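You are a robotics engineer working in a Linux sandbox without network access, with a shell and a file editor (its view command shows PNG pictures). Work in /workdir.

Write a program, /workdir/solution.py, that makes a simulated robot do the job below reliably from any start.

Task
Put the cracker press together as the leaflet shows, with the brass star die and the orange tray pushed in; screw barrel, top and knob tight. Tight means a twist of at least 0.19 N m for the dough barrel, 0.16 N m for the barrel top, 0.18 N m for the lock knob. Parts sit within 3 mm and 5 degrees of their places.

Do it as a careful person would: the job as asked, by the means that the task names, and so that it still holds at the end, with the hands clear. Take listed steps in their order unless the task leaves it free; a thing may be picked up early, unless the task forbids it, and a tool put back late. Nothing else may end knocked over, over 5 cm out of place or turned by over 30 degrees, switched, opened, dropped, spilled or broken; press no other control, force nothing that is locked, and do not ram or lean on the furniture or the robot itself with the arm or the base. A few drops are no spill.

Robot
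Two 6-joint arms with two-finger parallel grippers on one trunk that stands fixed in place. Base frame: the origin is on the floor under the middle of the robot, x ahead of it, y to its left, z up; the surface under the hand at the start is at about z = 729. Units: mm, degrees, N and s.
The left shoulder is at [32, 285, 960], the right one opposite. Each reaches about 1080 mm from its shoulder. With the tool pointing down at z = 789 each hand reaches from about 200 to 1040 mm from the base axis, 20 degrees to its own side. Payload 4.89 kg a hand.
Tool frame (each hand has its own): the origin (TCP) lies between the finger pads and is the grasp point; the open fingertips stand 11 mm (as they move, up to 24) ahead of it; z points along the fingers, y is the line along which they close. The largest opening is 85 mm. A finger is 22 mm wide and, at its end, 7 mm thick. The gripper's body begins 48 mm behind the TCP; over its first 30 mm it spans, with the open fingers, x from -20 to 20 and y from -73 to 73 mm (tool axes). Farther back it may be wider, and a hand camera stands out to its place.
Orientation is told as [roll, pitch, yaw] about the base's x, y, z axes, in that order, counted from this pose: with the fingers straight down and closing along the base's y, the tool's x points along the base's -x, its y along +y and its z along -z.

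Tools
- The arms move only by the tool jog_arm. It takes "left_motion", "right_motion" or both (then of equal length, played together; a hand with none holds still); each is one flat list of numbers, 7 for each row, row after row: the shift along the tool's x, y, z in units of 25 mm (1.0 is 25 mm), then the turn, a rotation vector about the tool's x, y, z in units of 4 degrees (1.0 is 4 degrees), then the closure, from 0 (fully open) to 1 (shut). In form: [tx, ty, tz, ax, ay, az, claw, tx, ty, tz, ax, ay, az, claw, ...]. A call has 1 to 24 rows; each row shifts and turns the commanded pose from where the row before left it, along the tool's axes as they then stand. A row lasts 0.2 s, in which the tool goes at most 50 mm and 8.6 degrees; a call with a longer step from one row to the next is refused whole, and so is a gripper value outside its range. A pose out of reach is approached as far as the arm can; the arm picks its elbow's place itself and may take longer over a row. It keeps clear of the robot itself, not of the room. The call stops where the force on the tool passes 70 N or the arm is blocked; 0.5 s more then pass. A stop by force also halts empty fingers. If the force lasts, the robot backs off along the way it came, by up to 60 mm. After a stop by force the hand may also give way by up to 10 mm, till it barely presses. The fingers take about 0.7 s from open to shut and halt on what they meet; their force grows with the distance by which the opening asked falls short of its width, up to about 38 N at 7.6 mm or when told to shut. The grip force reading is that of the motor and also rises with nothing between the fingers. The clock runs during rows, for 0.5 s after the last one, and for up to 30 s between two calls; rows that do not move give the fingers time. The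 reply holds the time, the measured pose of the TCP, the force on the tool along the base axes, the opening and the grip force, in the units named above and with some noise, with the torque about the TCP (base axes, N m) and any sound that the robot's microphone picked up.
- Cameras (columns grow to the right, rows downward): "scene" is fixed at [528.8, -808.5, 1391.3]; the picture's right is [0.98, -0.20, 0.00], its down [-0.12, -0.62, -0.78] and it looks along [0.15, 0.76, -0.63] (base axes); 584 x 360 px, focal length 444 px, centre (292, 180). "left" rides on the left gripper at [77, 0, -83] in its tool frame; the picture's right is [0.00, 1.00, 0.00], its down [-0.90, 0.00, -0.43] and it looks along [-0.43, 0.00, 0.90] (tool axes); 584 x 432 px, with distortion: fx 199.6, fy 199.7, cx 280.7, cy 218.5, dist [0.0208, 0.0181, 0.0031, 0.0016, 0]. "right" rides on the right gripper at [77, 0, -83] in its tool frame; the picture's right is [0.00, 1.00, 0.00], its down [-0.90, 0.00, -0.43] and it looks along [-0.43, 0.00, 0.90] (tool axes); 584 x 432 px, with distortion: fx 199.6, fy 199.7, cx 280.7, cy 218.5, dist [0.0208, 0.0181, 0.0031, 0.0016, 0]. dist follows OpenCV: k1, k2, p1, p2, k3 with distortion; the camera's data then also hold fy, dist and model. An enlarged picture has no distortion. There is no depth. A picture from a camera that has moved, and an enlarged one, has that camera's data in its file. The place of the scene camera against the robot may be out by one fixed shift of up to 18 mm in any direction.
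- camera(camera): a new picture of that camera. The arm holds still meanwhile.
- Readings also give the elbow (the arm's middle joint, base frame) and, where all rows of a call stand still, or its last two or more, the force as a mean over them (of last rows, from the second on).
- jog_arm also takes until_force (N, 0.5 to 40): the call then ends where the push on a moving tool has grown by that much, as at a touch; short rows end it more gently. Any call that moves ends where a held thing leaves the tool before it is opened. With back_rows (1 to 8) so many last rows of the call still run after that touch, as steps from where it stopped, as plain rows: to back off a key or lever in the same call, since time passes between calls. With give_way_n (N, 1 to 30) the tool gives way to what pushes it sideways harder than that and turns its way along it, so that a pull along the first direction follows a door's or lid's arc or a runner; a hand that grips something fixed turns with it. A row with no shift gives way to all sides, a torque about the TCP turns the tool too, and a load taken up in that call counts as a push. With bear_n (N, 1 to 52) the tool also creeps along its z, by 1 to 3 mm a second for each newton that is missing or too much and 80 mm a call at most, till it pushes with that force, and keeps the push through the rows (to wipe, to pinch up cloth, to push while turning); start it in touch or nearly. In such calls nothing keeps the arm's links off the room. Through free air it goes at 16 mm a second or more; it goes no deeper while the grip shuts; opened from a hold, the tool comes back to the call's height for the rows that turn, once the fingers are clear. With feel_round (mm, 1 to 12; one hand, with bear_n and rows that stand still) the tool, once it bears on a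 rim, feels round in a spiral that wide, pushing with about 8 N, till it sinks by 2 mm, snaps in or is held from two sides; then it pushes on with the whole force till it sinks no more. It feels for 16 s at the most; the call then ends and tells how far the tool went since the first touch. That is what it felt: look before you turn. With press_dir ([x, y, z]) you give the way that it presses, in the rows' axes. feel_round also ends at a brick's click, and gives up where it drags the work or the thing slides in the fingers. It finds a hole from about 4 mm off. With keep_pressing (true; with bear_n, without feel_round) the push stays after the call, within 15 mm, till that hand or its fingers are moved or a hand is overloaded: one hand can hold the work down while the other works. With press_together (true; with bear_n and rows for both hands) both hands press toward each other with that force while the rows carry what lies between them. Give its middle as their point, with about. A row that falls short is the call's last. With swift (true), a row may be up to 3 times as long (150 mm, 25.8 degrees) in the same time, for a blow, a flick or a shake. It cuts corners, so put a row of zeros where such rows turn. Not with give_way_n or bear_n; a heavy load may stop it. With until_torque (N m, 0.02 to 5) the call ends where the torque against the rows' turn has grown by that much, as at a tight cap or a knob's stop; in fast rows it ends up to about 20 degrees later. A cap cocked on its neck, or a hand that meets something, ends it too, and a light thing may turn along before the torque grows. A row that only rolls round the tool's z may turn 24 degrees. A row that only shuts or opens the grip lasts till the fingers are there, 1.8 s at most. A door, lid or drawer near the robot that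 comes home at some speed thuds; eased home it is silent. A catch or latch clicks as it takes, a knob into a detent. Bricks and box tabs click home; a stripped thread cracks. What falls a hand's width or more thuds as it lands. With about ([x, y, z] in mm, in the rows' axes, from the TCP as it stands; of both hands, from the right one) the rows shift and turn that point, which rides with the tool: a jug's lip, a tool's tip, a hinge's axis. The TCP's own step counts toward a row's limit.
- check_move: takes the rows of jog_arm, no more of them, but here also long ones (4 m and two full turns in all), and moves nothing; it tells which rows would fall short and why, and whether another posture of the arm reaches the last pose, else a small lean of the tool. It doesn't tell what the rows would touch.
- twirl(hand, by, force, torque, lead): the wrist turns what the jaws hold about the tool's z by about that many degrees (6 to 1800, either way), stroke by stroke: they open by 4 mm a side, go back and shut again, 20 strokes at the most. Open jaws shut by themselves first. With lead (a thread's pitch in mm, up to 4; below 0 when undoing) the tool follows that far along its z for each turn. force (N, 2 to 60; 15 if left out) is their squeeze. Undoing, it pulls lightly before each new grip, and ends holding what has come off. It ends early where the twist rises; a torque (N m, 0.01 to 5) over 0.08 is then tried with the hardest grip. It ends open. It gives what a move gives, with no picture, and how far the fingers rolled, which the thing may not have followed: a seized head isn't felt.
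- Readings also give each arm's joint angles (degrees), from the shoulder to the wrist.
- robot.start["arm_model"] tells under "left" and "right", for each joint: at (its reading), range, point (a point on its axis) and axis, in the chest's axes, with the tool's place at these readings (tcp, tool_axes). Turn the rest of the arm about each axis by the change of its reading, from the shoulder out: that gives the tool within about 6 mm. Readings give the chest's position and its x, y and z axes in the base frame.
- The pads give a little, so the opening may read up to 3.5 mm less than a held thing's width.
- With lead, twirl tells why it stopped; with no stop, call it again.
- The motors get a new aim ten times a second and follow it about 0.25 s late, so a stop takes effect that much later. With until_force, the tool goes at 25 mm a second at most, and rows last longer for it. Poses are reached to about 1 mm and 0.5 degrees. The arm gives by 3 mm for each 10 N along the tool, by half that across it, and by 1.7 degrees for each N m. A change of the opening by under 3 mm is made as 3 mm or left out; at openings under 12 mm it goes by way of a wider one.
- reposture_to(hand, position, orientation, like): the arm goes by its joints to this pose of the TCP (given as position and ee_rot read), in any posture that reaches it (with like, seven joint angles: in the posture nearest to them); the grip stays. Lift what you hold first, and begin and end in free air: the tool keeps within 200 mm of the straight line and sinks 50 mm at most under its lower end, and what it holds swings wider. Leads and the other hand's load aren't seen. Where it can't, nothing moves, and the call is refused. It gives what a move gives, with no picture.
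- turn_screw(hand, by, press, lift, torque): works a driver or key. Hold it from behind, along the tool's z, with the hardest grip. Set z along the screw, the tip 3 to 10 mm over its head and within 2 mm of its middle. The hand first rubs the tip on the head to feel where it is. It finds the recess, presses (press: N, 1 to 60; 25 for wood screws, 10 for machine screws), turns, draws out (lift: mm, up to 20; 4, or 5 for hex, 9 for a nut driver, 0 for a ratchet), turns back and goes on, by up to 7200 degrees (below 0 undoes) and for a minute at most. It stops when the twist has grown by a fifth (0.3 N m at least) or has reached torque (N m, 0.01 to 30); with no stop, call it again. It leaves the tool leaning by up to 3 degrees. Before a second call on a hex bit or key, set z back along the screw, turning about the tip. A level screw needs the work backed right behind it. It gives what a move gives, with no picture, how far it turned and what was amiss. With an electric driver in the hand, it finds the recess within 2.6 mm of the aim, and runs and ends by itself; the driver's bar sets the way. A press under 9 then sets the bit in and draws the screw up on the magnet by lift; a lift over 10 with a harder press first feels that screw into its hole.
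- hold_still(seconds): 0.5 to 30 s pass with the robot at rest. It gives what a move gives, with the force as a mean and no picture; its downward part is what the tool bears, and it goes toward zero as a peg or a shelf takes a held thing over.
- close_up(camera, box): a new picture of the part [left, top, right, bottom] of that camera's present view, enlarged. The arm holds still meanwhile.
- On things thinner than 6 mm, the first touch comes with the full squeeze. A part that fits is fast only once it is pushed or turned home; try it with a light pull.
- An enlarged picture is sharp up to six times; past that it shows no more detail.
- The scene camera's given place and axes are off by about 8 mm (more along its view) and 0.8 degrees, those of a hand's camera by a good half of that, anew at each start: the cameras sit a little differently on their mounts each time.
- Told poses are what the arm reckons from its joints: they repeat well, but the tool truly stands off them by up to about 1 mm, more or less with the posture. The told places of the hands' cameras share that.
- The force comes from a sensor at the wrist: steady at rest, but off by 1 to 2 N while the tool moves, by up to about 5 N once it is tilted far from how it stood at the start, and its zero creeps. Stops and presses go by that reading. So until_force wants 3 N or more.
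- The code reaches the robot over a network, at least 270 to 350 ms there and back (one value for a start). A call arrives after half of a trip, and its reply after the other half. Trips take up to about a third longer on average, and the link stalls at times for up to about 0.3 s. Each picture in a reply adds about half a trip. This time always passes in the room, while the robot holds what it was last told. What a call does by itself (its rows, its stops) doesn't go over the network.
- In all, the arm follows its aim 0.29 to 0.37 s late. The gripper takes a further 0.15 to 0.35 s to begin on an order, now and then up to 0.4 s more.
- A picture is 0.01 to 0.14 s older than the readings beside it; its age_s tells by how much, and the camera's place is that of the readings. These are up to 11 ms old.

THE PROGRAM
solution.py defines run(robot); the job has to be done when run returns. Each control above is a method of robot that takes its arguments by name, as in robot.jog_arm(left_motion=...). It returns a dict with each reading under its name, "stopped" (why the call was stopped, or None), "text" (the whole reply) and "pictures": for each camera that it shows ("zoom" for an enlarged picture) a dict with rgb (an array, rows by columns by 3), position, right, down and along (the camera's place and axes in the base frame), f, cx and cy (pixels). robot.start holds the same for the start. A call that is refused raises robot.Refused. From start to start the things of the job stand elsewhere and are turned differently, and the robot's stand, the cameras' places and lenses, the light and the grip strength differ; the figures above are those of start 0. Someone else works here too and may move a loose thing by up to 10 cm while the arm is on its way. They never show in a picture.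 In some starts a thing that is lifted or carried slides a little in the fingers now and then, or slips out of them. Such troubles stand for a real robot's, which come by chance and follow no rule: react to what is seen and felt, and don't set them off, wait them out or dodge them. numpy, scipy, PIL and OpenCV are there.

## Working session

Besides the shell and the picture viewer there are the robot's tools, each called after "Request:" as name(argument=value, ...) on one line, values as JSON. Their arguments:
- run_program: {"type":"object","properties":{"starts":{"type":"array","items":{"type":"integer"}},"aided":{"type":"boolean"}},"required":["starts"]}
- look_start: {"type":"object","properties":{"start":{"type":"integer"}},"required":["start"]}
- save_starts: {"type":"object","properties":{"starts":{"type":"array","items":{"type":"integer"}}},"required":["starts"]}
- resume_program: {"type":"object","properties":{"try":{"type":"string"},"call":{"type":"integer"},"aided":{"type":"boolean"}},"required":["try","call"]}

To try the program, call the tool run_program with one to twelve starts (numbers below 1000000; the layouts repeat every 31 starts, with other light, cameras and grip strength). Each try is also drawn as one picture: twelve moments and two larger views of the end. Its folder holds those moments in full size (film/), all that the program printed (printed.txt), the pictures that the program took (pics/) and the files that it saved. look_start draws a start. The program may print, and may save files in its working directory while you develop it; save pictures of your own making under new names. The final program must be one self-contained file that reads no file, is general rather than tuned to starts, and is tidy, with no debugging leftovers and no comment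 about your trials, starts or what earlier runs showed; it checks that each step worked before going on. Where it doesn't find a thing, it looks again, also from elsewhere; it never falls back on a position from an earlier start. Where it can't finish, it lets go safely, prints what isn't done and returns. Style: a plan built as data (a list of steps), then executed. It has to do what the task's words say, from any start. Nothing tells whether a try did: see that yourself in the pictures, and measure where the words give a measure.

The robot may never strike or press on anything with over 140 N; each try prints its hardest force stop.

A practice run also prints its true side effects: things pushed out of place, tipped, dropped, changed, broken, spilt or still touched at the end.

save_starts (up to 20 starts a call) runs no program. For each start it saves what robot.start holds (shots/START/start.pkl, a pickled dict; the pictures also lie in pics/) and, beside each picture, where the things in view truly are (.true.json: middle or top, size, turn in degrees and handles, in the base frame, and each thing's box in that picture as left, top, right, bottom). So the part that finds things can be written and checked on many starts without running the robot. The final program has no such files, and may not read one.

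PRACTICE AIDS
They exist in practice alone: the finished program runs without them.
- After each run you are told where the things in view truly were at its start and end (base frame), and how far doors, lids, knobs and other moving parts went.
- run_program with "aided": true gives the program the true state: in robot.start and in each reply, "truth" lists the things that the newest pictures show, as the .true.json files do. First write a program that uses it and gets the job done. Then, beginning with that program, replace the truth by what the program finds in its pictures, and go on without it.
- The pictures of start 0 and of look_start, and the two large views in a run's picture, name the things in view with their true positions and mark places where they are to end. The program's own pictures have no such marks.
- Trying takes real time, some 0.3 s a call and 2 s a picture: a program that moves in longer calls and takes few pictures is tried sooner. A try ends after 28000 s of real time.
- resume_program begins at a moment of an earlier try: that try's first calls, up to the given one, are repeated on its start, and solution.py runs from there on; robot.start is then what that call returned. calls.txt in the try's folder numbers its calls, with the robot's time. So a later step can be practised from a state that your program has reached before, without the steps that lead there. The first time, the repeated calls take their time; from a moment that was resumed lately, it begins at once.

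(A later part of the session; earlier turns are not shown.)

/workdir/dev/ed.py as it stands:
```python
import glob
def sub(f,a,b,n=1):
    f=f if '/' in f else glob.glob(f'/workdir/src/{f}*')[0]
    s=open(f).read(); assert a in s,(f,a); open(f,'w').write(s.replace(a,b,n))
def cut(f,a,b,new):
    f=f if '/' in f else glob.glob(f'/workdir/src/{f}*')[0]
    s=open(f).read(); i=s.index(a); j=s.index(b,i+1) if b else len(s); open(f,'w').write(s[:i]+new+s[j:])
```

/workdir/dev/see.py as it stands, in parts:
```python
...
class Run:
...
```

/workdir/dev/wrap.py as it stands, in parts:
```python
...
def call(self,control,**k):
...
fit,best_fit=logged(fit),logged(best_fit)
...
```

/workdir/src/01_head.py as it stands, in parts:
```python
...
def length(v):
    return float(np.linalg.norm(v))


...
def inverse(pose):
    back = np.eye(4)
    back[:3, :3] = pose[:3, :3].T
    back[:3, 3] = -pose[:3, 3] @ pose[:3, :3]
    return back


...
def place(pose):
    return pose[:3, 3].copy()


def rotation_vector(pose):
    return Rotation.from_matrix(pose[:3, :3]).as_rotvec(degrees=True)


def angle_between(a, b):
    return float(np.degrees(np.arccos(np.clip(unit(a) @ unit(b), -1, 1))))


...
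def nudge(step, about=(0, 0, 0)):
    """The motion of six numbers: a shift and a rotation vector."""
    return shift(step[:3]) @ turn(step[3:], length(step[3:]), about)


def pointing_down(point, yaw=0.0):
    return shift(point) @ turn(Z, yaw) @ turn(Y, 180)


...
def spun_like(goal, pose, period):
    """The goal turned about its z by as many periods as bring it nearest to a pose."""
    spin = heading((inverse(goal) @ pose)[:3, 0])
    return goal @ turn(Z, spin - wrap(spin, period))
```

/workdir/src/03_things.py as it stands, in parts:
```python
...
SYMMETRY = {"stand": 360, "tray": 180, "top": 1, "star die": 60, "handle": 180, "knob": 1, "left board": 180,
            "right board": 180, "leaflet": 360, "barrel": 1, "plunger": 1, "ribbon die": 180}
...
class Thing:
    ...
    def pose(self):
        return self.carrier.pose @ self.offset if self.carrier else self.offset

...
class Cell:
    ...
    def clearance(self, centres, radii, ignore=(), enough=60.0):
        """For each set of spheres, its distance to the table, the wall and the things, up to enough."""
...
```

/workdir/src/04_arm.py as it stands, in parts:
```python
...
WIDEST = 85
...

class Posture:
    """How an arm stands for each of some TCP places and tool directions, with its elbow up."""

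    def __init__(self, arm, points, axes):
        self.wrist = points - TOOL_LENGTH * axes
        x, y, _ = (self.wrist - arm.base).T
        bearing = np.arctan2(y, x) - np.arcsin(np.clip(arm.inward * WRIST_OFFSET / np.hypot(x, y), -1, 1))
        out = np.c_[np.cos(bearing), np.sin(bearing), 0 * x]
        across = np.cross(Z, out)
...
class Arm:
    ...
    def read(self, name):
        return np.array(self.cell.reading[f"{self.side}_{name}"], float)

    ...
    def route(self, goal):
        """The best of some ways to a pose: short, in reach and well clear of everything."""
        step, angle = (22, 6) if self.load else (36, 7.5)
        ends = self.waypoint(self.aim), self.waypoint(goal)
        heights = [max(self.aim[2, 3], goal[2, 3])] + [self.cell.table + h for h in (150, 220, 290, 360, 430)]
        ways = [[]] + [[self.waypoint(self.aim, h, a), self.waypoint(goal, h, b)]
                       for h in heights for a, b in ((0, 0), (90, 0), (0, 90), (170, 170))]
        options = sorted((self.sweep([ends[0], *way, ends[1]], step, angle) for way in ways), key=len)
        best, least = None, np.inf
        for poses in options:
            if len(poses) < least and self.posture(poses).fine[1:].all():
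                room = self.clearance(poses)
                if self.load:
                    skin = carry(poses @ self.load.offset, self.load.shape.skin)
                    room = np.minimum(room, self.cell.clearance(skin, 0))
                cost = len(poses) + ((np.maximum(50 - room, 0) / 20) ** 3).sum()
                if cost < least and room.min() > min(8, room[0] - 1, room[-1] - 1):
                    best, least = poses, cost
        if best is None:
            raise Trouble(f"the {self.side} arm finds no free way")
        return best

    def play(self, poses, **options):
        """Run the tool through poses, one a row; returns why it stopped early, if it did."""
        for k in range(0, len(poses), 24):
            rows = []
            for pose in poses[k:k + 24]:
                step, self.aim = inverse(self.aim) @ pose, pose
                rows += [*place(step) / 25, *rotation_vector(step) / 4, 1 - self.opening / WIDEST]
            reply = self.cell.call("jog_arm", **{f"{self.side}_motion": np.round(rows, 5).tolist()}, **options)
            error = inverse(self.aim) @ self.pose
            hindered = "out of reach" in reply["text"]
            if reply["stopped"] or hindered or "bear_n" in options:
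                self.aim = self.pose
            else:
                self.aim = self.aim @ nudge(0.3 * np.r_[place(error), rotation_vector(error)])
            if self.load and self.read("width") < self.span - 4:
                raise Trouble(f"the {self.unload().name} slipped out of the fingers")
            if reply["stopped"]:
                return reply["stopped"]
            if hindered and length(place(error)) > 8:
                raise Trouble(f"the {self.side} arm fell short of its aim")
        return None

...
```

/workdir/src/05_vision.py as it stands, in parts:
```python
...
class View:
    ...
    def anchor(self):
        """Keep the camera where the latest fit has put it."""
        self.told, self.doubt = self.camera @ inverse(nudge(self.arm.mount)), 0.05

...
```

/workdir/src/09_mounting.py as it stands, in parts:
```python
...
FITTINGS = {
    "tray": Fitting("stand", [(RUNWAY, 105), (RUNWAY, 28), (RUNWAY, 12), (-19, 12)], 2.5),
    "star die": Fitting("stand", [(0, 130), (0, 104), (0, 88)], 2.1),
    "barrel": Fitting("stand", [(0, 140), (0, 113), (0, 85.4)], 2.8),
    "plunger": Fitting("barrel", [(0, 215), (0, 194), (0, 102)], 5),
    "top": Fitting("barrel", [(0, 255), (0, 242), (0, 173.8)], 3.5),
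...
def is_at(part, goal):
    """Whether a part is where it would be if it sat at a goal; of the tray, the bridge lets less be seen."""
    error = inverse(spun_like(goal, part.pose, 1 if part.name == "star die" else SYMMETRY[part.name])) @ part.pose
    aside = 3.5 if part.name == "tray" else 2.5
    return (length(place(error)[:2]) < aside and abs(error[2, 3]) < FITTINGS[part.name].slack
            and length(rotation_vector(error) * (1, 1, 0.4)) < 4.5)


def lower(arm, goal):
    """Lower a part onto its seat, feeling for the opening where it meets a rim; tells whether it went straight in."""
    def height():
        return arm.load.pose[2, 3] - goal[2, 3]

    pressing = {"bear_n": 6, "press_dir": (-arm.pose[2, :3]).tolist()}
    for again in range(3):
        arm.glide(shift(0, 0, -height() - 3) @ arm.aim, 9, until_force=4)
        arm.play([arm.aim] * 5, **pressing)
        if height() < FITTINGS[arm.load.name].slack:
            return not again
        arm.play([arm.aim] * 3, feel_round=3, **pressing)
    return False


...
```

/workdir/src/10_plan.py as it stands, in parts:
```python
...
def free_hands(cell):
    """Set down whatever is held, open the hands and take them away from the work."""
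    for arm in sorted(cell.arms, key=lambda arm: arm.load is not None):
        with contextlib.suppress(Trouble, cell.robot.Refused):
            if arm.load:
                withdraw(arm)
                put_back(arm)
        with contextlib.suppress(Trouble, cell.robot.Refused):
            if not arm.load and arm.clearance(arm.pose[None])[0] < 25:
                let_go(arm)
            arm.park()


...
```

Request:
run_program(starts=[124,125,126,127,128,129,131,132], aided=true)

```text
start 124: the program ran to its end; ended at 998 s after 380 calls; force stops 0; side effects: none; picture: runs/038_start124/film.png
truly, at the start (base frame, mm): press stand middle [869.0, -90.0, 772.0], turned -174.0 degrees; catch tray middle [896.0, 174.0, 743.0], turned 172.0 degrees; star die middle [814.0, 128.0, 741.0], turned 93.0 degrees; plunger middle [716.0, 64.0, 800.0], turned 79.0 degrees; plunger handle middle [583.0, -343.0, 740.0], turned 64.0 degrees; dough barrel middle [969.0, -214.0, 752.0], turned -131.0 degrees; barrel top middle [786.0, -337.0, 745.0], turned 152.0 degrees; lock knob middle [651.0, -308.0, 743.0], turned 147.0 degrees; ribbon die middle [732.0, 178.0, 741.0], turned -62.0 degrees; brown mailer left inner wall middle [666.0, -611.0, 728.0], turned to 0.0 degrees (shut 90.0, open 0.0); brown mailer left front ear middle [574.0, -665.0, 728.0], turned to -0.0 degrees (shut 90.0, open 0.0); brown mailer left wall top middle [664.0, -640.0, 728.0], turned to 0.0 degrees (shut 90.0, open 0.0); press parts board middle [747.0, -311.0, 730.0], turned -102.0 degrees; press parts board middle [824.0, 138.0, 730.0], turned -87.0 degrees; brown mailer left outer wall middle [661.0, -670.0, 728.0], turned to 0.0 degrees (shut 90.0, open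 0.0)
truly, at the end (base frame, mm): press stand middle [814.0, -91.0, 772.0], turned 171.0 degrees; catch tray middle [814.0, -92.0, 747.0], turned 171.0 degrees; star die middle [810.0, -111.0, 821.0], turned 171.0 degrees; plunger middle [810.0, -111.0, 893.0], turned 156.0 degrees; plunger handle middle [583.0, -343.0, 740.0], turned 64.0 degrees; dough barrel middle [811.0, -111.0, 857.0], turned 111.0 degrees; barrel top middle [811.0, -111.0, 906.0], turned -160.0 degrees; lock knob middle [651.0, -308.0, 743.0], turned 147.0 degrees; brown mailer left inner wall middle [666.0, -611.0, 728.0], turned to 0.0 degrees (shut 90.0, open 0.0); press parts board middle [747.0, -311.0, 730.0], turned -102.0 degrees; brown mailer left wall top middle [664.0, -640.0, 728.0], turned to 0.0 degrees (shut 90.0, open 0.0); brown mailer left front ear middle [574.0, -665.0, 728.0], turned to -0.0 degrees (shut 90.0, open 0.0); brown mailer left outer wall middle [661.0, -670.0, 728.0], turned to 0.0 degrees (shut 90.0, open 0.0); brown mailer left back ear middle [747.0, -681.0, 728.0], turned to 0.0 degrees (shut 90.0, open 0.0); brown mailer left lid wing middle [835.0, -704.0, 728.0], turned to 0.0 degrees (shut 90.0, open 0.0); brown mailer middle [650.0, -795.0, 728.0], turned -95.0 degrees
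truly, parts that move: brown mailer left inner wall turns from 90 (shut) to 0 (open) degrees: 0 at the start, 0 to 0 on the way, 0 at the end; brown mailer left front ear turns from 90 (shut) to 0 (open) degrees: -0 at the start, -0 to -0 on the way, -0 at the end; brown mailer left wall top turns from 90 (shut) to 0 (open) degrees: 0 at the start, 0 to 0 on the way, 0 at the end; brown mailer left outer wall turns from 90 (shut) to 0 (open) degrees: 0 at the start, 0 to 0 on the way, 0 at the end; brown mailer left lid wing turns from 90 (shut) to 0 (open) degrees: 0 at the start, 0 to 0 on the way, 0 at the end; brown mailer left back ear turns from 90 (shut) to 0 (open) degrees: 0 at the start, 0 to 0 on the way, 0 at the end; brown mailer back wall turns from 90 (shut) to 0 (open) degrees: -0 at the start, -0 to -0 on the way, -0 at the end; brown mailer front wall turns from 90 (shut) to 0 (open) degrees: 0 at the start, 0 to 0 on the way, 0 at the end
put the handle on the shank: there is no way to grip the handle
put the handle on the shank: there is no way to grip the handle
ABORT

start 125: the program ran to its end; ended at 723 s after 280 calls; force stops 1, the hardest at 126 N; side effects: none; picture: runs/038_start125/film.png
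truly, at the start (base frame, mm): press stand middle [917.0, 94.0, 770.0], turned 97.0 degrees; catch tray middle [903.0, 424.0, 741.0], turned -140.0 degrees; star die middle [927.0, 223.0, 731.0], turned 23.0 degrees; plunger middle [783.0, 300.0, 798.0], turned 82.0 degrees; plunger handle middle [694.0, -6.0, 739.0], turned 82.0 degrees; dough barrel middle [889.0, -215.0, 755.0], turned -96.0 degrees; barrel top middle [730.0, -144.0, 743.0], turned -122.0 degrees; lock knob middle [909.0, -96.0, 741.0], turned -22.0 degrees; ribbon die middle [717.0, 422.0, 739.0], turned -73.0 degrees; press parts board middle [799.0, 364.0, 728.0], turned -98.0 degrees; press parts board middle [802.0, -116.0, 728.0], turned -88.0 degrees; brown mailer left inner wall middle [812.0, -426.0, 726.0], turned to 0.0 degrees (shut 90.0, open 0.0)
truly, at the end (base frame, mm): press stand middle [723.0, 167.0, 770.0], turned 112.0 degrees; catch tray middle [722.0, 166.0, 745.0], turned 112.0 degrees; star die middle [704.0, 159.0, 819.0], turned 112.0 degrees; plunger middle [704.0, 159.0, 891.0], turned -157.0 degrees; plunger handle middle [694.0, -6.0, 739.0], turned 82.0 degrees; dough barrel middle [704.0, 159.0, 856.0], turned -149.0 degrees; barrel top middle [730.0, -144.0, 743.0], turned -122.0 degrees; lock knob middle [909.0, -96.0, 741.0], turned -22.0 degrees; ribbon die middle [717.0, 422.0, 739.0], turned -73.0 degrees; press parts board middle [799.0, 364.0, 728.0], turned -98.0 degrees
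truly, parts that move: brown mailer left inner wall turns from 90 (shut) to 0 (open) degrees: 0 at the start, 0 to 0 on the way, 0 at the end; brown mailer left front ear turns from 90 (shut) to 0 (open) degrees: -0 at the start, -0 to -0 on the way, -0 at the end; brown mailer left wall top turns from 90 (shut) to 0 (open) degrees: 0 at the start, 0 to 0 on the way, 0 at the end; brown mailer left outer wall turns from 90 (shut) to 0 (open) degrees: 0 at the start, 0 to 0 on the way, 0 at the end; brown mailer left back ear turns from 90 (shut) to 0 (open) degrees: 0 at the start, 0 to 0 on the way, 0 at the end; brown mailer left lid wing turns from 90 (shut) to 0 (open) degrees: 0 at the start, 0 to 0 on the way, 0 at the end; brown mailer back wall turns from 90 (shut) to 0 (open) degrees: -0 at the start, -0 to -0 on the way, -0 at the end
put the plunger in the barrel: row 5 steps farther than a row can; nothing moved
put the plunger in the barrel: the left arm did not get through: stopped in row 9 (left hand): the force on the tool passed its limit at 126 N (the readings are from after the stop); the commanded pose is now the measured one
ABORT

start 126: the program ran to its end; ended at 1190 s after 464 calls; force stops 0; side effects: none; picture: runs/038_start126/film.png
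truly, at the start (base frame, mm): press stand middle [888.0, -53.0, 781.0], turned 89.0 degrees; catch tray middle [838.0, 278.0, 752.0], turned -44.0 degrees; star die middle [848.0, 141.0, 749.0], turned 36.0 degrees; plunger middle [1006.0, 199.0, 769.0], turned 149.0 degrees; plunger handle middle [694.0, -184.0, 751.0], turned 21.0 degrees; dough barrel middle [763.0, -300.0, 769.0], turned 173.0 degrees; barrel top middle [629.0, -322.0, 754.0], turned 54.0 degrees; lock knob middle [893.0, -237.0, 747.0], turned 113.0 degrees; brown mailer left inner wall middle [661.0, -547.0, 736.0], turned to 0.0 degrees (shut 90.0, open 0.0); brown mailer left wall top middle [657.0, -577.0, 736.0], turned to 0.0 degrees (shut 90.0, open 0.0); press parts board middle [735.0, -265.0, 739.0], turned -103.0 degrees; brown mailer left outer wall middle [654.0, -606.0, 736.0], turned to 0.0 degrees (shut 90.0, open 0.0); brown mailer left front ear middle [567.0, -599.0, 736.0], turned to -0.0 degrees (shut 90.0, open 0.0); brown mailer left back ear middle [740.0, -620.0, 736.0], turned to 0.0 degrees (shut 90.0, open 0.0); ribbon die middle [708.0, 282.0, 749.0], turned -83.0 degrees; press parts board middle [779.0, 211.0, 739.0], turned -108.0 degrees
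truly, at the end (base frame, mm): press stand middle [702.0, -60.0, 781.0], turned 71.0 degrees; catch tray middle [701.0, -61.0, 756.0], turned -109.0 degrees; star die middle [683.0, -54.0, 829.0], turned 11.0 degrees; plunger middle [683.0, -53.0, 901.0], turned -124.0 degrees; plunger handle middle [694.0, -184.0, 751.0], turned 21.0 degrees; dough barrel middle [683.0, -54.0, 866.0], turned 178.0 degrees; barrel top middle [683.0, -54.0, 915.0], turned 17.0 degrees; lock knob middle [893.0, -237.0, 747.0], turned 113.0 degrees; press parts board middle [735.0, -265.0, 739.0], turned -103.0 degrees; brown mailer left inner wall middle [661.0, -547.0, 736.0], turned to 0.0 degrees (shut 90.0, open 0.0); brown mailer left wall top middle [657.0, -577.0, 736.0], turned to 0.0 degrees (shut 90.0, open 0.0); brown mailer left outer wall middle [654.0, -606.0, 736.0], turned to 0.0 degrees (shut 90.0, open 0.0); brown mailer left front ear middle [567.0, -599.0, 736.0], turned to -0.0 degrees (shut 90.0, open 0.0); brown mailer left back ear middle [740.0, -620.0, 736.0], turned to 0.0 degrees (shut 90.0, open 0.0); brown mailer left lid wing middle [827.0, -646.0, 736.0], turned to 0.0 degrees (shut 90.0, open 0.0); brown mailer middle [639.0, -730.0, 736.0], turned -97.0 degrees
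truly, parts that move: brown mailer left inner wall turns from 90 (shut) to 0 (open) degrees: 0 at the start, 0 to 0 on the way, 0 at the end; brown mailer left wall top turns from 90 (shut) to 0 (open) degrees: 0 at the start, 0 to 0 on the way, 0 at the end; brown mailer left outer wall turns from 90 (shut) to 0 (open) degrees: 0 at the start, 0 to 0 on the way, 0 at the end; brown mailer left front ear turns from 90 (shut) to 0 (open) degrees: -0 at the start, -0 to -0 on the way, -0 at the end; brown mailer left back ear turns from 90 (shut) to 0 (open) degrees: 0 at the start, 0 to 0 on the way, 0 at the end; brown mailer left lid wing turns from 90 (shut) to 0 (open) degrees: 0 at the start, 0 to 0 on the way, 0 at the end; brown mailer back wall turns from 90 (shut) to 0 (open) degrees: -0 at the start, -0 to -0 on the way, -0 at the end; brown mailer front wall turns from 90 (shut) to 0 (open) degrees: 0 at the start, 0 to 0 on the way, 0 at the end
put the handle on the shank: there is no way to grip the handle
put the handle on the shank: there is no way to grip the handle
ABORT

start 127: the program ran to its end; ended at 386 s after 141 calls; force stops 0; side effects: none; picture: runs/038_start127/film.png
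truly, at the start (base frame, mm): press stand middle [828.0, 33.0, 779.0], turned -9.0 degrees; catch tray middle [852.0, 342.0, 750.0], turned 155.0 degrees; star die middle [736.0, 241.0, 747.0], turned -99.0 degrees; plunger middle [822.0, 193.0, 806.0], turned 101.0 degrees; plunger handle middle [605.0, -295.0, 749.0], turned 60.0 degrees; dough barrel middle [876.0, -252.0, 762.0], turned -118.0 degrees; barrel top middle [612.0, -168.0, 752.0], turned -108.0 degrees; lock knob middle [791.0, -304.0, 749.0], turned -9.0 degrees; ribbon die middle [676.0, 313.0, 747.0], turned -68.0 degrees; press parts board middle [726.0, -237.0, 737.0], turned -87.0 degrees; brown mailer left inner wall middle [695.0, -507.0, 734.0], turned to 0.0 degrees (shut 90.0, open 0.0); press parts board middle [764.0, 264.0, 737.0], turned -93.0 degrees; brown mailer left front ear middle [609.0, -570.0, 734.0], turned to -0.0 degrees (shut 90.0, open 0.0); brown mailer left wall top middle [696.0, -536.0, 734.0], turned to 0.0 degrees (shut 90.0, open 0.0); brown mailer left outer wall middle [696.0, -566.0, 734.0], turned to 0.0 degrees (shut 90.0, open 0.0)
truly, at the end (base frame, mm): press stand middle [828.0, 33.0, 779.0], turned -9.0 degrees; catch tray middle [829.0, 34.0, 754.0], turned -9.0 degrees; star die middle [736.0, 241.0, 747.0], turned -99.0 degrees; plunger middle [822.0, 193.0, 806.0], turned 101.0 degrees; plunger handle middle [605.0, -295.0, 749.0], turned 60.0 degrees; dough barrel middle [876.0, -252.0, 762.0], turned -118.0 degrees; barrel top middle [612.0, -168.0, 752.0], turned -108.0 degrees; lock knob middle [791.0, -304.0, 749.0], turned -9.0 degrees; press parts board middle [726.0, -237.0, 737.0], turned -87.0 degrees; press leaflet middle [1080.0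, -37.0, 866.0], turned -96.0 degrees; press parts board middle [764.0, 264.0, 737.0], turned -93.0 degrees; ribbon die middle [676.0, 313.0, 747.0], turned -68.0 degrees; brown mailer left front ear middle [609.0, -570.0, 734.0], turned to -0.0 degrees (shut 90.0, open 0.0); brown mailer left inner wall middle [695.0, -507.0, 734.0], turned to 0.0 degrees (shut 90.0, open 0.0)
truly, parts that move: brown mailer left inner wall turns from 90 (shut) to 0 (open) degrees: 0 at the start, 0 to 0 on the way, 0 at the end; brown mailer left front ear turns from 90 (shut) to 0 (open) degrees: -0 at the start, -0 to -0 on the way, -0 at the end; brown mailer left wall top turns from 90 (shut) to 0 (open) degrees: 0 at the start, 0 to 0 on the way, 0 at the end; brown mailer left outer wall turns from 90 (shut) to 0 (open) degrees: 0 at the start, 0 to 0 on the way, 0 at the end; brown mailer left back ear turns from 90 (shut) to 0 (open) degrees: 0 at the start, 0 to 0 on the way, 0 at the end; brown mailer left lid wing turns from 90 (shut) to 0 (open) degrees: 0 at the start, 0 to 0 on the way, 0 at the end; brown mailer back wall turns from 90 (shut) to 0 (open) degrees: -0 at the start, -0 to -0 on the way, -0 at the end
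slide the tray in: the tray slipped out of the fingers
slide the tray in: the fingers did not close squarely on the tray
slide the tray in: the tray does not sit in its place
ABORT

start 128: the program ran to its end; ended at 1734 s after 699 calls; force stops 0; side effects: none; picture: runs/038_start128/film.png
truly, at the start (base frame, mm): press stand middle [838.0, 83.0, 785.0], turned -69.0 degrees; catch tray middle [870.0, 397.0, 756.0], turned 118.0 degrees; star die middle [645.0, 236.0, 754.0], turned 64.0 degrees; plunger middle [753.0, 402.0, 813.0], turned -121.0 degrees; plunger handle middle [662.0, -54.0, 755.0], turned 164.0 degrees; dough barrel middle [748.0, -255.0, 769.0], turned -83.0 degrees; barrel top middle [666.0, -192.0, 758.0], turned 8.0 degrees; lock knob middle [833.0, -242.0, 756.0], turned 94.0 degrees; ribbon die middle [673.0, 354.0, 754.0], turned -62.0 degrees; press parts board middle [779.0, -148.0, 743.0], turned -90.0 degrees; press parts board middle [765.0, 315.0, 743.0], turned -87.0 degrees
truly, at the end (base frame, mm): press stand middle [805.0, 85.0, 785.0], turned -63.0 degrees; catch tray middle [806.0, 86.0, 760.0], turned -63.0 degrees; star die middle [824.0, 93.0, 834.0], turned -123.0 degrees; plunger middle [823.0, 94.0, 906.0], turned -155.0 degrees; plunger handle middle [823.0, 94.0, 952.0], turned 117.0 degrees; dough barrel middle [823.0, 94.0, 870.0], turned -136.0 degrees; barrel top middle [823.0, 94.0, 919.0], turned 39.0 degrees; lock knob middle [823.0, 94.0, 969.0], turned -1.0 degrees; ribbon die middle [673.0, 354.0, 754.0], turned -62.0 degrees; brown mailer left front ear middle [658.0, -527.0, 741.0], turned to -0.0 degrees (shut 90.0, open 0.0)
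truly, parts that move: brown mailer left front ear turns from 90 (shut) to 0 (open) degrees: -0 at the start, -0 to -0 on the way, -0 at the end; brown mailer left inner wall turns from 90 (shut) to 0 (open) degrees: 0 at the start, 0 to 0 on the way, 0 at the end; brown mailer left wall top turns from 90 (shut) to 0 (open) degrees: 0 at the start, 0 to 0 on the way, 0 at the end; brown mailer left outer wall turns from 90 (shut) to 0 (open) degrees: 0 at the start, 0 to 0 on the way, 0 at the end; brown mailer left back ear turns from 90 (shut) to 0 (open) degrees: 0 at the start, 0 to 0 on the way, 0 at the end; brown mailer left lid wing turns from 90 (shut) to 0 (open) degrees: 0 at the start, 0 to 0 on the way, 0 at the end; brown mailer back wall turns from 90 (shut) to 0 (open) degrees: -0 at the start, -0 to -0 on the way, -0 at the end; brown mailer lid turns from 90 (shut) to 0 (open) degrees: -0 at the start, -0 to -0 on the way, -0 at the end
set the top on the barrel: the top is no longer where it was
The press is assembled.

start 129: the program ran to its end; ended at 327 s after 120 calls; force stops 0; side effects: none; picture: runs/038_start129/film.png
truly, at the start (base frame, mm): press stand middle [800.0, -126.0, 774.0], turned 13.0 degrees; catch tray middle [840.0, 196.0, 744.0], turned -93.0 degrees; star die middle [667.0, 18.0, 742.0], turned 49.0 degrees; plunger middle [895.0, 13.0, 801.0], turned 101.0 degrees; plunger handle middle [628.0, -207.0, 743.0], turned 112.0 degrees; dough barrel middle [580.0, -371.0, 758.0], turned -135.0 degrees; barrel top middle [831.0, -271.0, 747.0], turned 88.0 degrees; lock knob middle [598.0, -303.0, 744.0], turned -120.0 degrees; press parts board middle [728.0, -330.0, 732.0], turned -97.0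 degrees; ribbon die middle [694.0, 156.0, 742.0], turned -74.0 degrees; brown mailer left inner wall middle [651.0, -638.0, 729.0], turned to 0.0 degrees (shut 90.0, open 0.0); press parts board middle [776.0, 97.0, 732.0], turned -99.0 degrees; brown mailer left wall top middle [647.0, -668.0, 729.0], turned to 0.0 degrees (shut 90.0, open 0.0); brown mailer left front ear middle [557.0, -690.0, 729.0], turned to -0.0 degrees (shut 90.0, open 0.0); brown mailer left outer wall middle [643.0, -697.0, 729.0], turned to 0.0 degrees (shut 90.0, open 0.0)
truly, at the end (base frame, mm): press stand middle [749.0, -125.0, 774.0], turned -1.0 degrees; catch tray middle [749.0, -125.0, 749.0], turned -1.0 degrees; star die middle [667.0, 18.0, 742.0], turned 49.0 degrees; plunger middle [895.0, 13.0, 801.0], turned 101.0 degrees; plunger handle middle [628.0, -207.0, 743.0], turned 112.0 degrees; dough barrel middle [580.0, -371.0, 758.0], turned -135.0 degrees; barrel top middle [831.0, -271.0, 747.0], turned 88.0 degrees; lock knob middle [598.0, -303.0, 744.0], turned -120.0 degrees
truly, parts that move: brown mailer left inner wall turns from 90 (shut) to 0 (open) degrees: 0 at the start, 0 to 0 on the way, 0 at the end; brown mailer left wall top turns from 90 (shut) to 0 (open) degrees: 0 at the start, 0 to 0 on the way, 0 at the end; brown mailer left front ear turns from 90 (shut) to 0 (open) degrees: -0 at the start, -0 to -0 on the way, -0 at the end; brown mailer left outer wall turns from 90 (shut) to 0 (open) degrees: 0 at the start, 0 to 0 on the way, 0 at the end; brown mailer left back ear turns from 90 (shut) to 0 (open) degrees: 0 at the start, 0 to 0 on the way, 0 at the end
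lay the star die in the ring: row 3 steps farther than a row can; nothing moved
lay the star die in the ring: the right arm did not get through: it fell short
ABORT

start 131: the program ran to its end; ended at 1846 s after 711 calls; force stops 0; side effects: none; picture: runs/038_start131/film.png
truly, at the start (base frame, mm): press stand middle [889.0, -59.0, 783.0], turned -90.0 degrees; catch tray middle [905.0, 258.0, 754.0], turned -47.0 degrees; star die middle [719.0, 89.0, 748.0], turned -30.0 degrees; plunger middle [976.0, 146.0, 810.0], turned -48.0 degrees; plunger handle middle [905.0, -215.0, 753.0], turned -146.0 degrees; dough barrel middle [733.0, -148.0, 763.0], turned 85.0 degrees; barrel top middle [930.0, -331.0, 756.0], turned 80.0 degrees; lock knob middle [712.0, -296.0, 753.0], turned -50.0 degrees; press parts board middle [837.0, -295.0, 741.0], turned -95.0 degrees; ribbon die middle [769.0, 215.0, 751.0], turned -59.0 degrees; brown mailer left inner wall middle [816.0, -591.0, 738.0], turned to 0.0 degrees (shut 90.0, open 0.0); brown mailer left wall top middle [815.0, -621.0, 738.0], turned to 0.0 degrees (shut 90.0, open 0.0); press parts board middle [864.0, 180.0, 741.0], turned -84.0 degrees; brown mailer left front ear middle [728.0, -652.0, 738.0], turned to -0.0 degrees (shut 90.0, open 0.0)
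truly, at the end (base frame, mm): press stand middle [755.0, -18.0, 783.0], turned -95.0 degrees; catch tray middle [755.0, -18.0, 758.0], turned -95.0 degrees; star die middle [776.0, -19.0, 831.0], turned 85.0 degrees; plunger middle [775.0, -19.0, 903.0], turned -9.0 degrees; plunger handle middle [775.0, -19.0, 950.0], turned -97.0 degrees; dough barrel middle [775.0, -20.0, 868.0], turned 165.0 degrees; barrel top middle [775.0, -20.0, 917.0], turned 96.0 degrees; lock knob middle [775.0, -19.0, 966.0], turned -5.0 degrees
truly, parts that move: brown mailer left inner wall turns from 90 (shut) to 0 (open) degrees: 0 at the start, 0 to 0 on the way, 0 at the end; brown mailer left wall top turns from 90 (shut) to 0 (open) degrees: 0 at the start, 0 to 0 on the way, 0 at the end; brown mailer left front ear turns from 90 (shut) to 0 (open) degrees: -0 at the start, -0 to -0 on the way, -0 at the end; brown mailer left outer wall turns from 90 (shut) to 0 (open) degrees: 0 at the start, 0 to 0 on the way, 0 at the end; brown mailer left back ear turns from 90 (shut) to 0 (open) degrees: 0 at the start, 0 to 0 on the way, 0 at the end; brown mailer left lid wing turns from 90 (shut) to 0 (open) degrees: 0 at the start, 0 to 0 on the way, 0 at the end; brown mailer front wall turns from 90 (shut) to 0 (open) degrees: 0 at the start, 0 to 0 on the way, 0 at the end
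slide the tray in: the tray slipped out of the fingers
slide the tray in: the tray is no longer where it was
The press is assembled.

start 132: the program ran to its end; ended at 1562 s after 604 calls; force stops 0; side effects: none; picture: runs/038_start132/film.png
truly, at the start (base frame, mm): press stand middle [837.0, 236.0, 771.0], turned -169.0 degrees; catch tray middle [721.0, 505.0, 742.0], turned -105.0 degrees; star die middle [835.0, 452.0, 738.0], turned -178.0 degrees; plunger middle [646.0, 222.0, 736.0], turned 1.0 degrees; plunger handle middle [744.0, 46.0, 741.0], turned 16.0 degrees; dough barrel middle [922.0, 14.0, 754.0], turned 41.0 degrees; barrel top middle [630.0, 100.0, 740.0], turned -87.0 degrees; lock knob middle [695.0, -97.0, 741.0], turned -39.0 degrees; ribbon die middle [599.0, 458.0, 739.0], turned -58.0 degrees; press parts board middle [694.0, 425.0, 729.0], turned -83.0 degrees; press parts board middle [775.0, 10.0, 729.0], turned -80.0 degrees
truly, at the end (base frame, mm): press stand middle [837.0, 236.0, 771.0], turned -169.0 degrees; catch tray middle [837.0, 236.0, 746.0], turned -168.0 degrees; star die middle [840.0, 216.0, 819.0], turned -169.0 degrees; plunger middle [841.0, 216.0, 891.0], turned -82.0 degrees; plunger handle middle [841.0, 216.0, 938.0], turned 11.0 degrees; dough barrel middle [841.0, 216.0, 856.0], turned -112.0 degrees; barrel top middle [841.0, 216.0, 905.0], turned 158.0 degrees; lock knob middle [841.0, 216.0, 954.0], turned -136.0 degrees; ribbon die middle [599.0, 458.0, 739.0], turned -58.0 degrees; brown mailer left front ear middle [688.0, -383.0, 726.0], turned to -0.0 degrees (shut 90.0, open 0.0); press parts board middle [694.0, 425.0, 729.0], turned -83.0 degrees
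truly, parts that move: brown mailer left front ear turns from 90 (shut) to 0 (open) degrees: -0 at the start, -0 to -0 on the way, -0 at the end; brown mailer left inner wall turns from 90 (shut) to 0 (open) degrees: 0 at the start, 0 to 0 on the way, 0 at the end; brown mailer left wall top turns from 90 (shut) to 0 (open) degrees: 0 at the start, 0 to 0 on the way, 0 at the end; brown mailer left outer wall turns from 90 (shut) to 0 (open) degrees: 0 at the start, 0 to 0 on the way, 0 at the end; brown mailer front wall turns from 90 (shut) to 0 (open) degrees: 0 at the start, 0 to 0 on the way, 0 at the end; brown mailer left back ear turns from 90 (shut) to 0 (open) degrees: 0 at the start, 0 to 0 on the way, 0 at the end; brown mailer left lid wing turns from 90 (shut) to 0 (open) degrees: 0 at the start, 0 to 0 on the way, 0 at the end
The press is assembled.
```

```bash
cd /workdir; for s in 125 129; do grep -B4 -A3 -m1 '^!! row' runs/038_start$s/log.txt | sed 's/  */ /g' | cut -c1-150; echo; done; W=150 bash dev/lg 038_start127 1 | tail -n +6 | grep -v "anchor_v\|put_back\|take tray"
```

```text
272 701s l let_go.grip 1 [703.8 159.6 209.3] [ -0.2 -0.3 111.9] F [-0.7 -0.1 -0.3] Tz -0.01 w 25.3 
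273 704s l let_go.glide 8 [703.5 159.5 256.4] [ -0.2 -0.3 111.9] F [-0.5 0.1 -0.9] Tz -0.02 w 25.3 
274 709s r park.travel 20 [ 429.3 -399.6 356.3] [ 0.2 0.3 -0.2] F [-0.2 0.9 0.1] Tz 0.0 w 57.3 
275 714s l face.travel 18 [601.4 317.2 254.9] [ 40.6 45.2 168.3] F [-2.7 0.8 1.4] Tz 0.18 w 25.3 
!! row 5 steps farther than a row can; nothing moved
277 720s l park.travel 24 [452.6 398.9 137.7] [-74.3 52.6 8.5] F [-2.2 0.3 0.5] Tz 0.17 w 25.3 
278 723s l face.travel 14 [595.7 340.9 44. ] [-86.4 44.4 11.3] F [-4.9 -0.5 3.9] Tz 0.44 w 25.3 stops so far: 1, the hardest at 126 N stopped in row 9
!! the left arm did not get through: stopped in row 9 (left hand): the force on the tool passed its limit at 126 N (the readings are from after the st

 #43 study star die q 0.92 [667.4 17.3 14. ] tilt 0.4 yaw -10.9 err [ 0.4 -0.7 0.8] true tilt 0 yaw 49.0
 #44 study star die q 0.92 [667.4 17.3 14. ] tilt 0.4 yaw -10.9 err [ 0.4 -0.7 0.8] true tilt 0 yaw 49.0
114 315s l park.travel 20 [430.6 400.1 351.4] [ 0. 0.3 -0.2] F [ 0.1 0. -0.5] Tz 0.01 w 85.1 
115 317s r take.grip 1 [ 430. -399.9 350.8] [ 0. 0. -0.1] F [1.1 0.7 0. ] Tz 0.01 w 53.3 
!! row 3 steps farther than a row can; nothing moved
116 319s l let_go.grip 1 [430.8 400. 351.4] [ 0.1 0.3 -0.2] F [ 0.3 0. -0.5] Tz 0.0 w 85.1 
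117 321s l let_go.glide 8 [430.5 400. 401.2] [ 0.1 0.3 -0.2] F [-0.1 1. -0.6] Tz 0.0 w 85.1 
118 323s l park.travel 5 [429.9 400.5 351.1] [-0.2 -0.2 0.3] F [0. 0.8 0.1] Tz 0.01 w 85.1 

63 160s l reach_for.glide 14 [869. 378.9 31.] [0.3 -12.5 -114.7] F [-0.5 -0.9 1.] Tz 0.01 w 85.1 5 
64 162s l clasp.grip 1 [868.9 379. 31.2] [0.3 -12.5 -114.7] F [-0.5 -0.8 1.] Tz 0.01 w 75.9 33.9 
65 166s l pick_up.glide 12 [868.9 379.1 80.8] [0.3 -12.4 -114.7] F [-0.5 -0.9 -0.3] Tz -0.01 w 75.9 
66 172s l set_down.travel 24 [780.1 86.2 219.] [0.4 -10.1 -78.6] F [-0.8 -0.1 0.1] Tz 0.02 w 75.9 
67 177s l set_down.travel 24 [695.8 -190.5 80.7] [0.1 -12.4 -45.1] F [-0.7 -0.4 0.1] Tz 0.03 w 75.9 
 #31 measure_load tray q 0.83 [725.8 -219.4 66.4] tilt 0.2 yaw -134.6 err [1.8 -0.4 0.5] tilt 0 yaw -135.0
69 181s l set_down.glide 11 [695.6 -189.7 41.3] [0.1 -12.4 -45.1] F [-0.2 -0.4 0.1] Tz 0.01 w 75.9 4 
70 185s l set_down.glide 20 [695.4 -189.7 31.5] [0.2 -12.4 -45.7] F [-0.8 -0.8 1.] Tz 0.01 w 75.9 3.5  13 : TOUCH
71 186s l let_go.grip 1 [695.5 -189.6 31.5] [0.2 -12.4 -45.7] F [-0.8 -0.6 0.7] Tz 0.03 w 84.9 
 #32 study tray q 0.83 [724. -218.4 16.6] tilt 0.6 yaw -135.5 err [-0. -0.4 -0.3] tilt 0 yaw -135.0
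81 215s r reach_for.glide 13 [752.5 -248.2 32.5] [0.5 -11.6 134.4] F [-0.5 -0.1 0.] Tz -0.01 w 85.1 5 
82 218s r clasp.grip 1 [752.4 -248.3 32.8] [0.5 -11.6 134.4] F [-0.5 -0.2 0.1] Tz -0.02 w 75.9 39.4 
83 220s r pick_up.glide 12 [752.1 -248.1 58.5] [0.5 -11.5 134.4] F [-0.4 -0.2 -0.3] Tz -0.03 w 67.2  6 : the held thing left the tool
!! the tray slipped out of the fingers
84 221s r let_go.grip 1 [752.1 -248.1 58.5] [0.5 -11.5 134.4] F [-0.5 -0.4 -0.5] Tz -0.03 w 80.0 
 #36 study stand q 0.81 [827.6 32.9 46.4] tilt 0.0 yaw -8.8 err [-0.4 -0.1 0.5] tilt 0 yaw -9.0
 #38 study tray q 0.64 [723.3 -219.6 24.4] tilt 12.8 yaw -135.3 err [-0.7 -0.6 7.5] tilt 0 yaw -136.0
100 268s r reach_for.glide 13 [696.3 -186.8 39.8] [-12.9 -11.3 -42.6] F [1. -0.4 0.5] Tz -0.02 w 85.1 5 
101 269s r clasp.grip 1 [696.3 -186.8 39.8] [-12.9 -11.3 -43.1] F [0.9 -0.7 0.5] Tz -0.01 w 67.2 0.0 
!! the fingers did not close squarely on the tray
102 271s r let_go.grip 1 [696.4 -187.8 39.9] [-12.8 -11.3 -43.1] F [1. -0.5 0.9] Tz -0.02 w 81.2 
 #42 study stand q 0.82 [827.8 33.1 46.4] tilt 0.0 yaw -8.8 err [-0.2 0.1 0.5] tilt 0 yaw -9.0
 #44 study tray q 0.79 [723.5 -223.3 14.8] tilt 1.6 yaw -131.6 err [0.5 0.7 -2.1] tilt 0 yaw -132.0
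118 318s r reach_for.glide 14 [693.6 -196.4 33.4] [0.3 -10.7 -41.8] F [0.4 -0.5 0.4] Tz 0.02 w 85.1 5 
119 321s r clasp.grip 1 [693.5 -196.4 33.7] [0.3 -10.7 -41.8] F [0.1 -0.7 3.1] Tz 0.02 w 75.9 39.0 
120 325s r pick_up.glide 12 [693.2 -196.8 83.4] [0.3 -10.7 -41.8] F [0.3 -0.2 -0.5] Tz 0.0 w 75.9 
121 332s r insert.travel 24 [775.3 -140.3 128.4] [1.6 -7.6 50.] F [-0.6 -0.3 -0.9] Tz -0.01 w 75.9 
122 334s r insert.travel 9 [803.4 -121.3 128.1] [0.1 -11.7 81.2] F [-0.9 0.1 -0.2] Tz -0.03 w 75.9 
 #49 measure_load tray q 0.70 [810.2 -80. 113.1] tilt 1.0 yaw -9.2 err [0.2 1. 1.2] tilt 1 yaw -10.0
126 345s r insert.glide 19 [803.4 -121.1 53.3] [-0.7 -10.8 81.4] F [-0.8 -0.9 -0.1] Tz -0.01 w 75.9 6 
 #51 measure_load tray q 0.78 [809.8 -80.5 34.6] tilt 3.4 yaw -8.8 err [-0.2 1.5 0.7] tilt 4 yaw -9.0
129 349s r insert.glide 5 [804.1 -120.6 47.9] [-1.1 -14. 81.5] F [-0.7 -0.3 -0.7] Tz -0.03 w 75.9 
130 351s r slide_in.glide 11 [804.1 -121.2 38.6] [-0.9 -14.3 81.5] F [-0.5 -0.1 0.4] Tz -0.04 w 75.9 3  10 : TOUCH
131 353s r slide_in.glide 5 [804.1 -121.2 39.6] [-1. -14.2 81.5] F [-0.8 0. -0.1] Tz -0.03 w 75.9 
132 358s r slide_in.glide 18 [806.8 -103.4 39.] [-0.9 -14.2 81.6] F [-0.9 -0.7 -0.3] Tz 0.03 w 75.9 4 
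133 363s r slide_in.glide 21 [820.6 -15.3 39.4] [-1. -14.2 81.5] F [-0.7 -0.1 -0.3] Tz -0.02 w 75.9 8 
134 366s r slide_in.glide 14 [822. -7. 39.3] [-1. -14.1 81.6] F [-1.1 -1.5 -0.6] Tz 0.0 w 75.9 5  12 : TOUCH
135 368s r let_go.grip 1 [822. -7. 39.3] [-1. -14.2 81.6] F [-1.1 -0.8 0.1] Tz -0.05 w 84.9 
 #53 confirm tray q 0.77 [826.8 32.3 23.6] tilt 1.0 yaw -8.9 err [-2.2 -1.7 2.7] tilt 0 yaw -9.0
!! the tray does not sit in its place
```

```bash
cd /workdir && S=330 C=4 python dev/see.py 038_start127 38 53; for s in 124 126; do W=150 bash dev/lg 038_start$s 9 1 4; done
```

```text
== 9 put the handle on the shank 360 cpu 33
 #102 study stand q 0.79 [813.6 -91. 46.] tilt 0.0 yaw 170.9 err [-0.4 0. 0.8] tilt 0 yaw 171.0
 #104 study handle q 0.56 [583.4 -342.9 16.] tilt 30.4 yaw 63.9 err [0.4 0.1 2.8] tilt 12 yaw 64.0
!! there is no way to grip the handle
== 9 put the handle on the shank 443 cpu 39
 #124 study stand q 0.76 [701.4 -60.8 46.1] tilt 0.0 yaw 70.5 err [-0.6 -0.8 -0.6] tilt 0 yaw 71.0
 #126 study handle q 0.58 [692.9 -183.4 19.9] tilt 43.3 yaw 21.1 err [-1.1 0.6 3.3] tilt 0 yaw 21.0
!! there is no way to grip the handle
```

View /workdir/tmp/a.png

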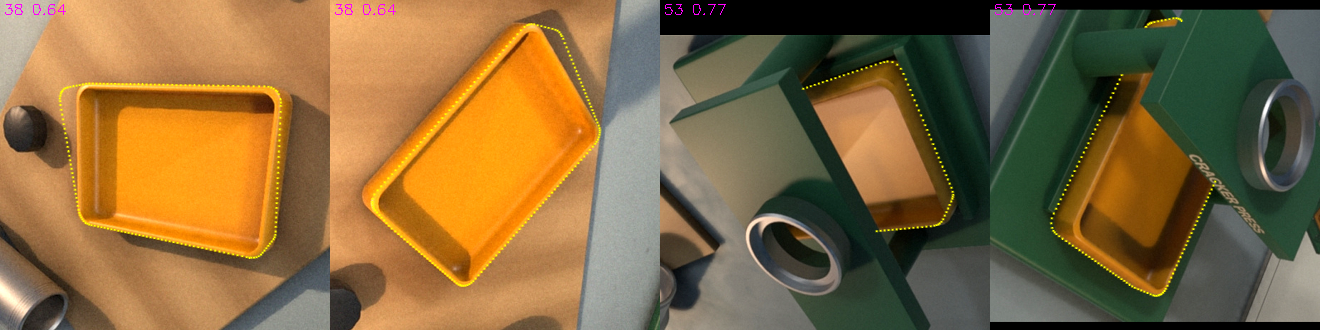

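```bash
cd /workdir && python - <<'E'
exec(open('dev/ed.py').read())
cut('04','    def play(self','            if self.load and self.read("width")','''    def play(self, poses, **options):
        """Run the tool through poses, one a row; returns why it stopped early, if it did."""
        poses = [pose for pair in zip([self.aim, *poses], poses) for pose in in_rows(*pair)]
        for k in range(0, len(poses), 24):
            aims = [self.aim, *poses[k:k + 24]]
            rows = [[*motion(*pair) / (25, 25, 25, 4, 4, 4), 1 - self.opening / WIDEST] for pair in zip(aims, aims[1:])]
            rows = {f"{self.side}_motion": np.round(rows, 5).ravel().tolist()}
            reply = self.cell.call("jog_arm", **rows, **options)
            error, hindered = motion(aims[-1], self.pose), "out of reach" in reply["text"]
            if reply["stopped"] or hindered or "bear_n" in options:
                self.aim = self.pose
            else:
                self.aim = aims[-1] @ nudge(0.3 * error)
''')
sub('04','if hindered and length(place(error)) > 8','if hindered and length(error[:3]) > 8')
sub('04','(22, 6) if self.load else (36, 7.5)','(22, 6) if self.load else (30, 7)')
sub('04','''class Posture:''','''def in_rows(start, end):
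    """The poses that divide a step so that no row turns farther than a row may."""
    step = motion(start, end)
    count = int(length(step[3:]) / (8.3 if length(step[:5]) > 1e-5 else 23.5)) + 1
    return [start @ nudge(step * (k + 1) / count) for k in range(count)]


class Posture:''')
sub('01','''def pointing_down''','''def motion(start, end):
    """The six numbers that take one pose to another, in the first one's axes."""
    step = inverse(start) @ end
    return np.r_[place(step), Rotation.from_matrix(step[:3, :3]).as_rotvec(degrees=True)]


def pointing_down''')
cut('01','def rotation_vector','def angle_between','')
cut('09','    error = inverse(spun_like(goal','def lower','''    error = motion(spun_like(goal, part.pose, 1 if part.name == "star die" else SYMMETRY[part.name]), part.pose)
    return (length(error[:2]) < (3.5 if part.name == "tray" else 2.5) and abs(error[2]) < FITTINGS[part.name].slack
            and length(error[3:] * (1, 1, 0.4)) < 4.5)


''')
sub('10','arm.clearance(arm.pose[None])[0] < 25','cell.clearance(place(arm.pose)[None], 0) < 40')
E
grep -n rotation_vector src/* dev/wrap.py; cat > tmp/t1.py <<'E'
__name__='x'
exec(open('/workdir/dev/see.py').read())
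for run in sorted(glob.glob('/workdir/runs/03[0-9]*')):
    R=Run(os.path.basename(run))
    for k,f in enumerate(R.fits):
        if f['tag']=='confirm' and f['name']=='tray':
            cell,vs,th,f=R.fit(k)
            for v in vs: v.anchor()
            g=f['args'][0]
            p,q=fit(th,g,vs,(20,20,0.01,0.01,0.01,20),3,0.15)
            print(run[14:],k,f"{f['q']:.2f}",motion(g,f['pose']).round(1),f'{q:.2f}',motion(g,p)[[0,1,5]].round(1))
E
python tmp/t1.py
```

```text
030_start14 52 0.67 [ 1.6  0.7 -2.4  0.7 -1.1 -0.2] 0.74 [ 1.2 -0.6  0.7]
030_start2 47 0.70 [ 0.3 -0.3 -0.5  0.5  1.2 -0.7] 0.81 [ 0.  -0.2  0. ]
030_start3 51 0.58 [-2.5 -2.2  0.9 -1.4 -0.1 -0.3] 0.78 [-0.4 -1.3  0.2]
030_start7 49 0.70 [ 0.2  2.3 -2.2  1.9 -0.9  0.4] 0.79 [-0.5  0.8 -0.5]
035_start6 36 0.82 [-0.4  1.5 -0.   0.4  0.5 -0.2] 0.80 [-0.2  1.4 -0.1]
035_start8 40 0.81 [-0.5  0.8  0.7 -0.5  0.4  0.1] 0.76 [0.1 0.9 0.6]
035_start9 36 0.84 [ 1.2  0.7  0.8 -0.1 -0.   0. ] 0.78 [1.5 0.3 0.2]
038_start124 40 0.70 [-2.4  1.1 -2.   3.2  0.4 -2.9] 0.73 [-0.3 -0.9  0.1]
038_start125 47 0.68 [ 0.1 -1.1 -0.7 -0.8  2.8 -2.1] 0.76 [-0.6 -0.1  0. ]
038_start126 52 0.78 [-0.8 -1.1 -0.4  0.8  0.6  0.6] 0.76 [-1.  -1.2 -0. ]
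038_start127 53 0.77 [-0.8 -2.2  2.4  1.   0.2 -0.1] 0.68 [ 0.8 -1.7 -0.1]
038_start128 40 0.86 [-0.8 -0.9  0.4  0.5  1.   0.1] 0.80 [-0.6 -0.9  0. ]
038_start128 167 0.86 [-1.1 -0.2  0.5  0.5  1.5  0.1] 0.79 [-0.6 -0.2 -0.2]
038_start129 40 0.82 [ 0.  -0.  -1.2 -0.5  0.2  0.3] 0.68 [ 0.9 -0.6 -0.2]
038_start131 51 0.89 [-0.6  1.3 -0.1  0.1  1.1  0.4] 0.84 [-0.2  1.3  0.6]
038_start131 168 0.88 [-0.3  0.2  0.4  0.1  1.   0.6] 0.83 [ 0.  -0.   0.9]
038_start132 36 0.77 [ 0.8  0.6  1.3 -0.2  0.5 -0.1] 0.72 [1.9 0.5 0.4]
038_start132 148 0.79 [ 0.8 -0.  -0.6 -0.2  0.2 -0.1] 0.72 [ 0.4 -0.1  0.1]
```

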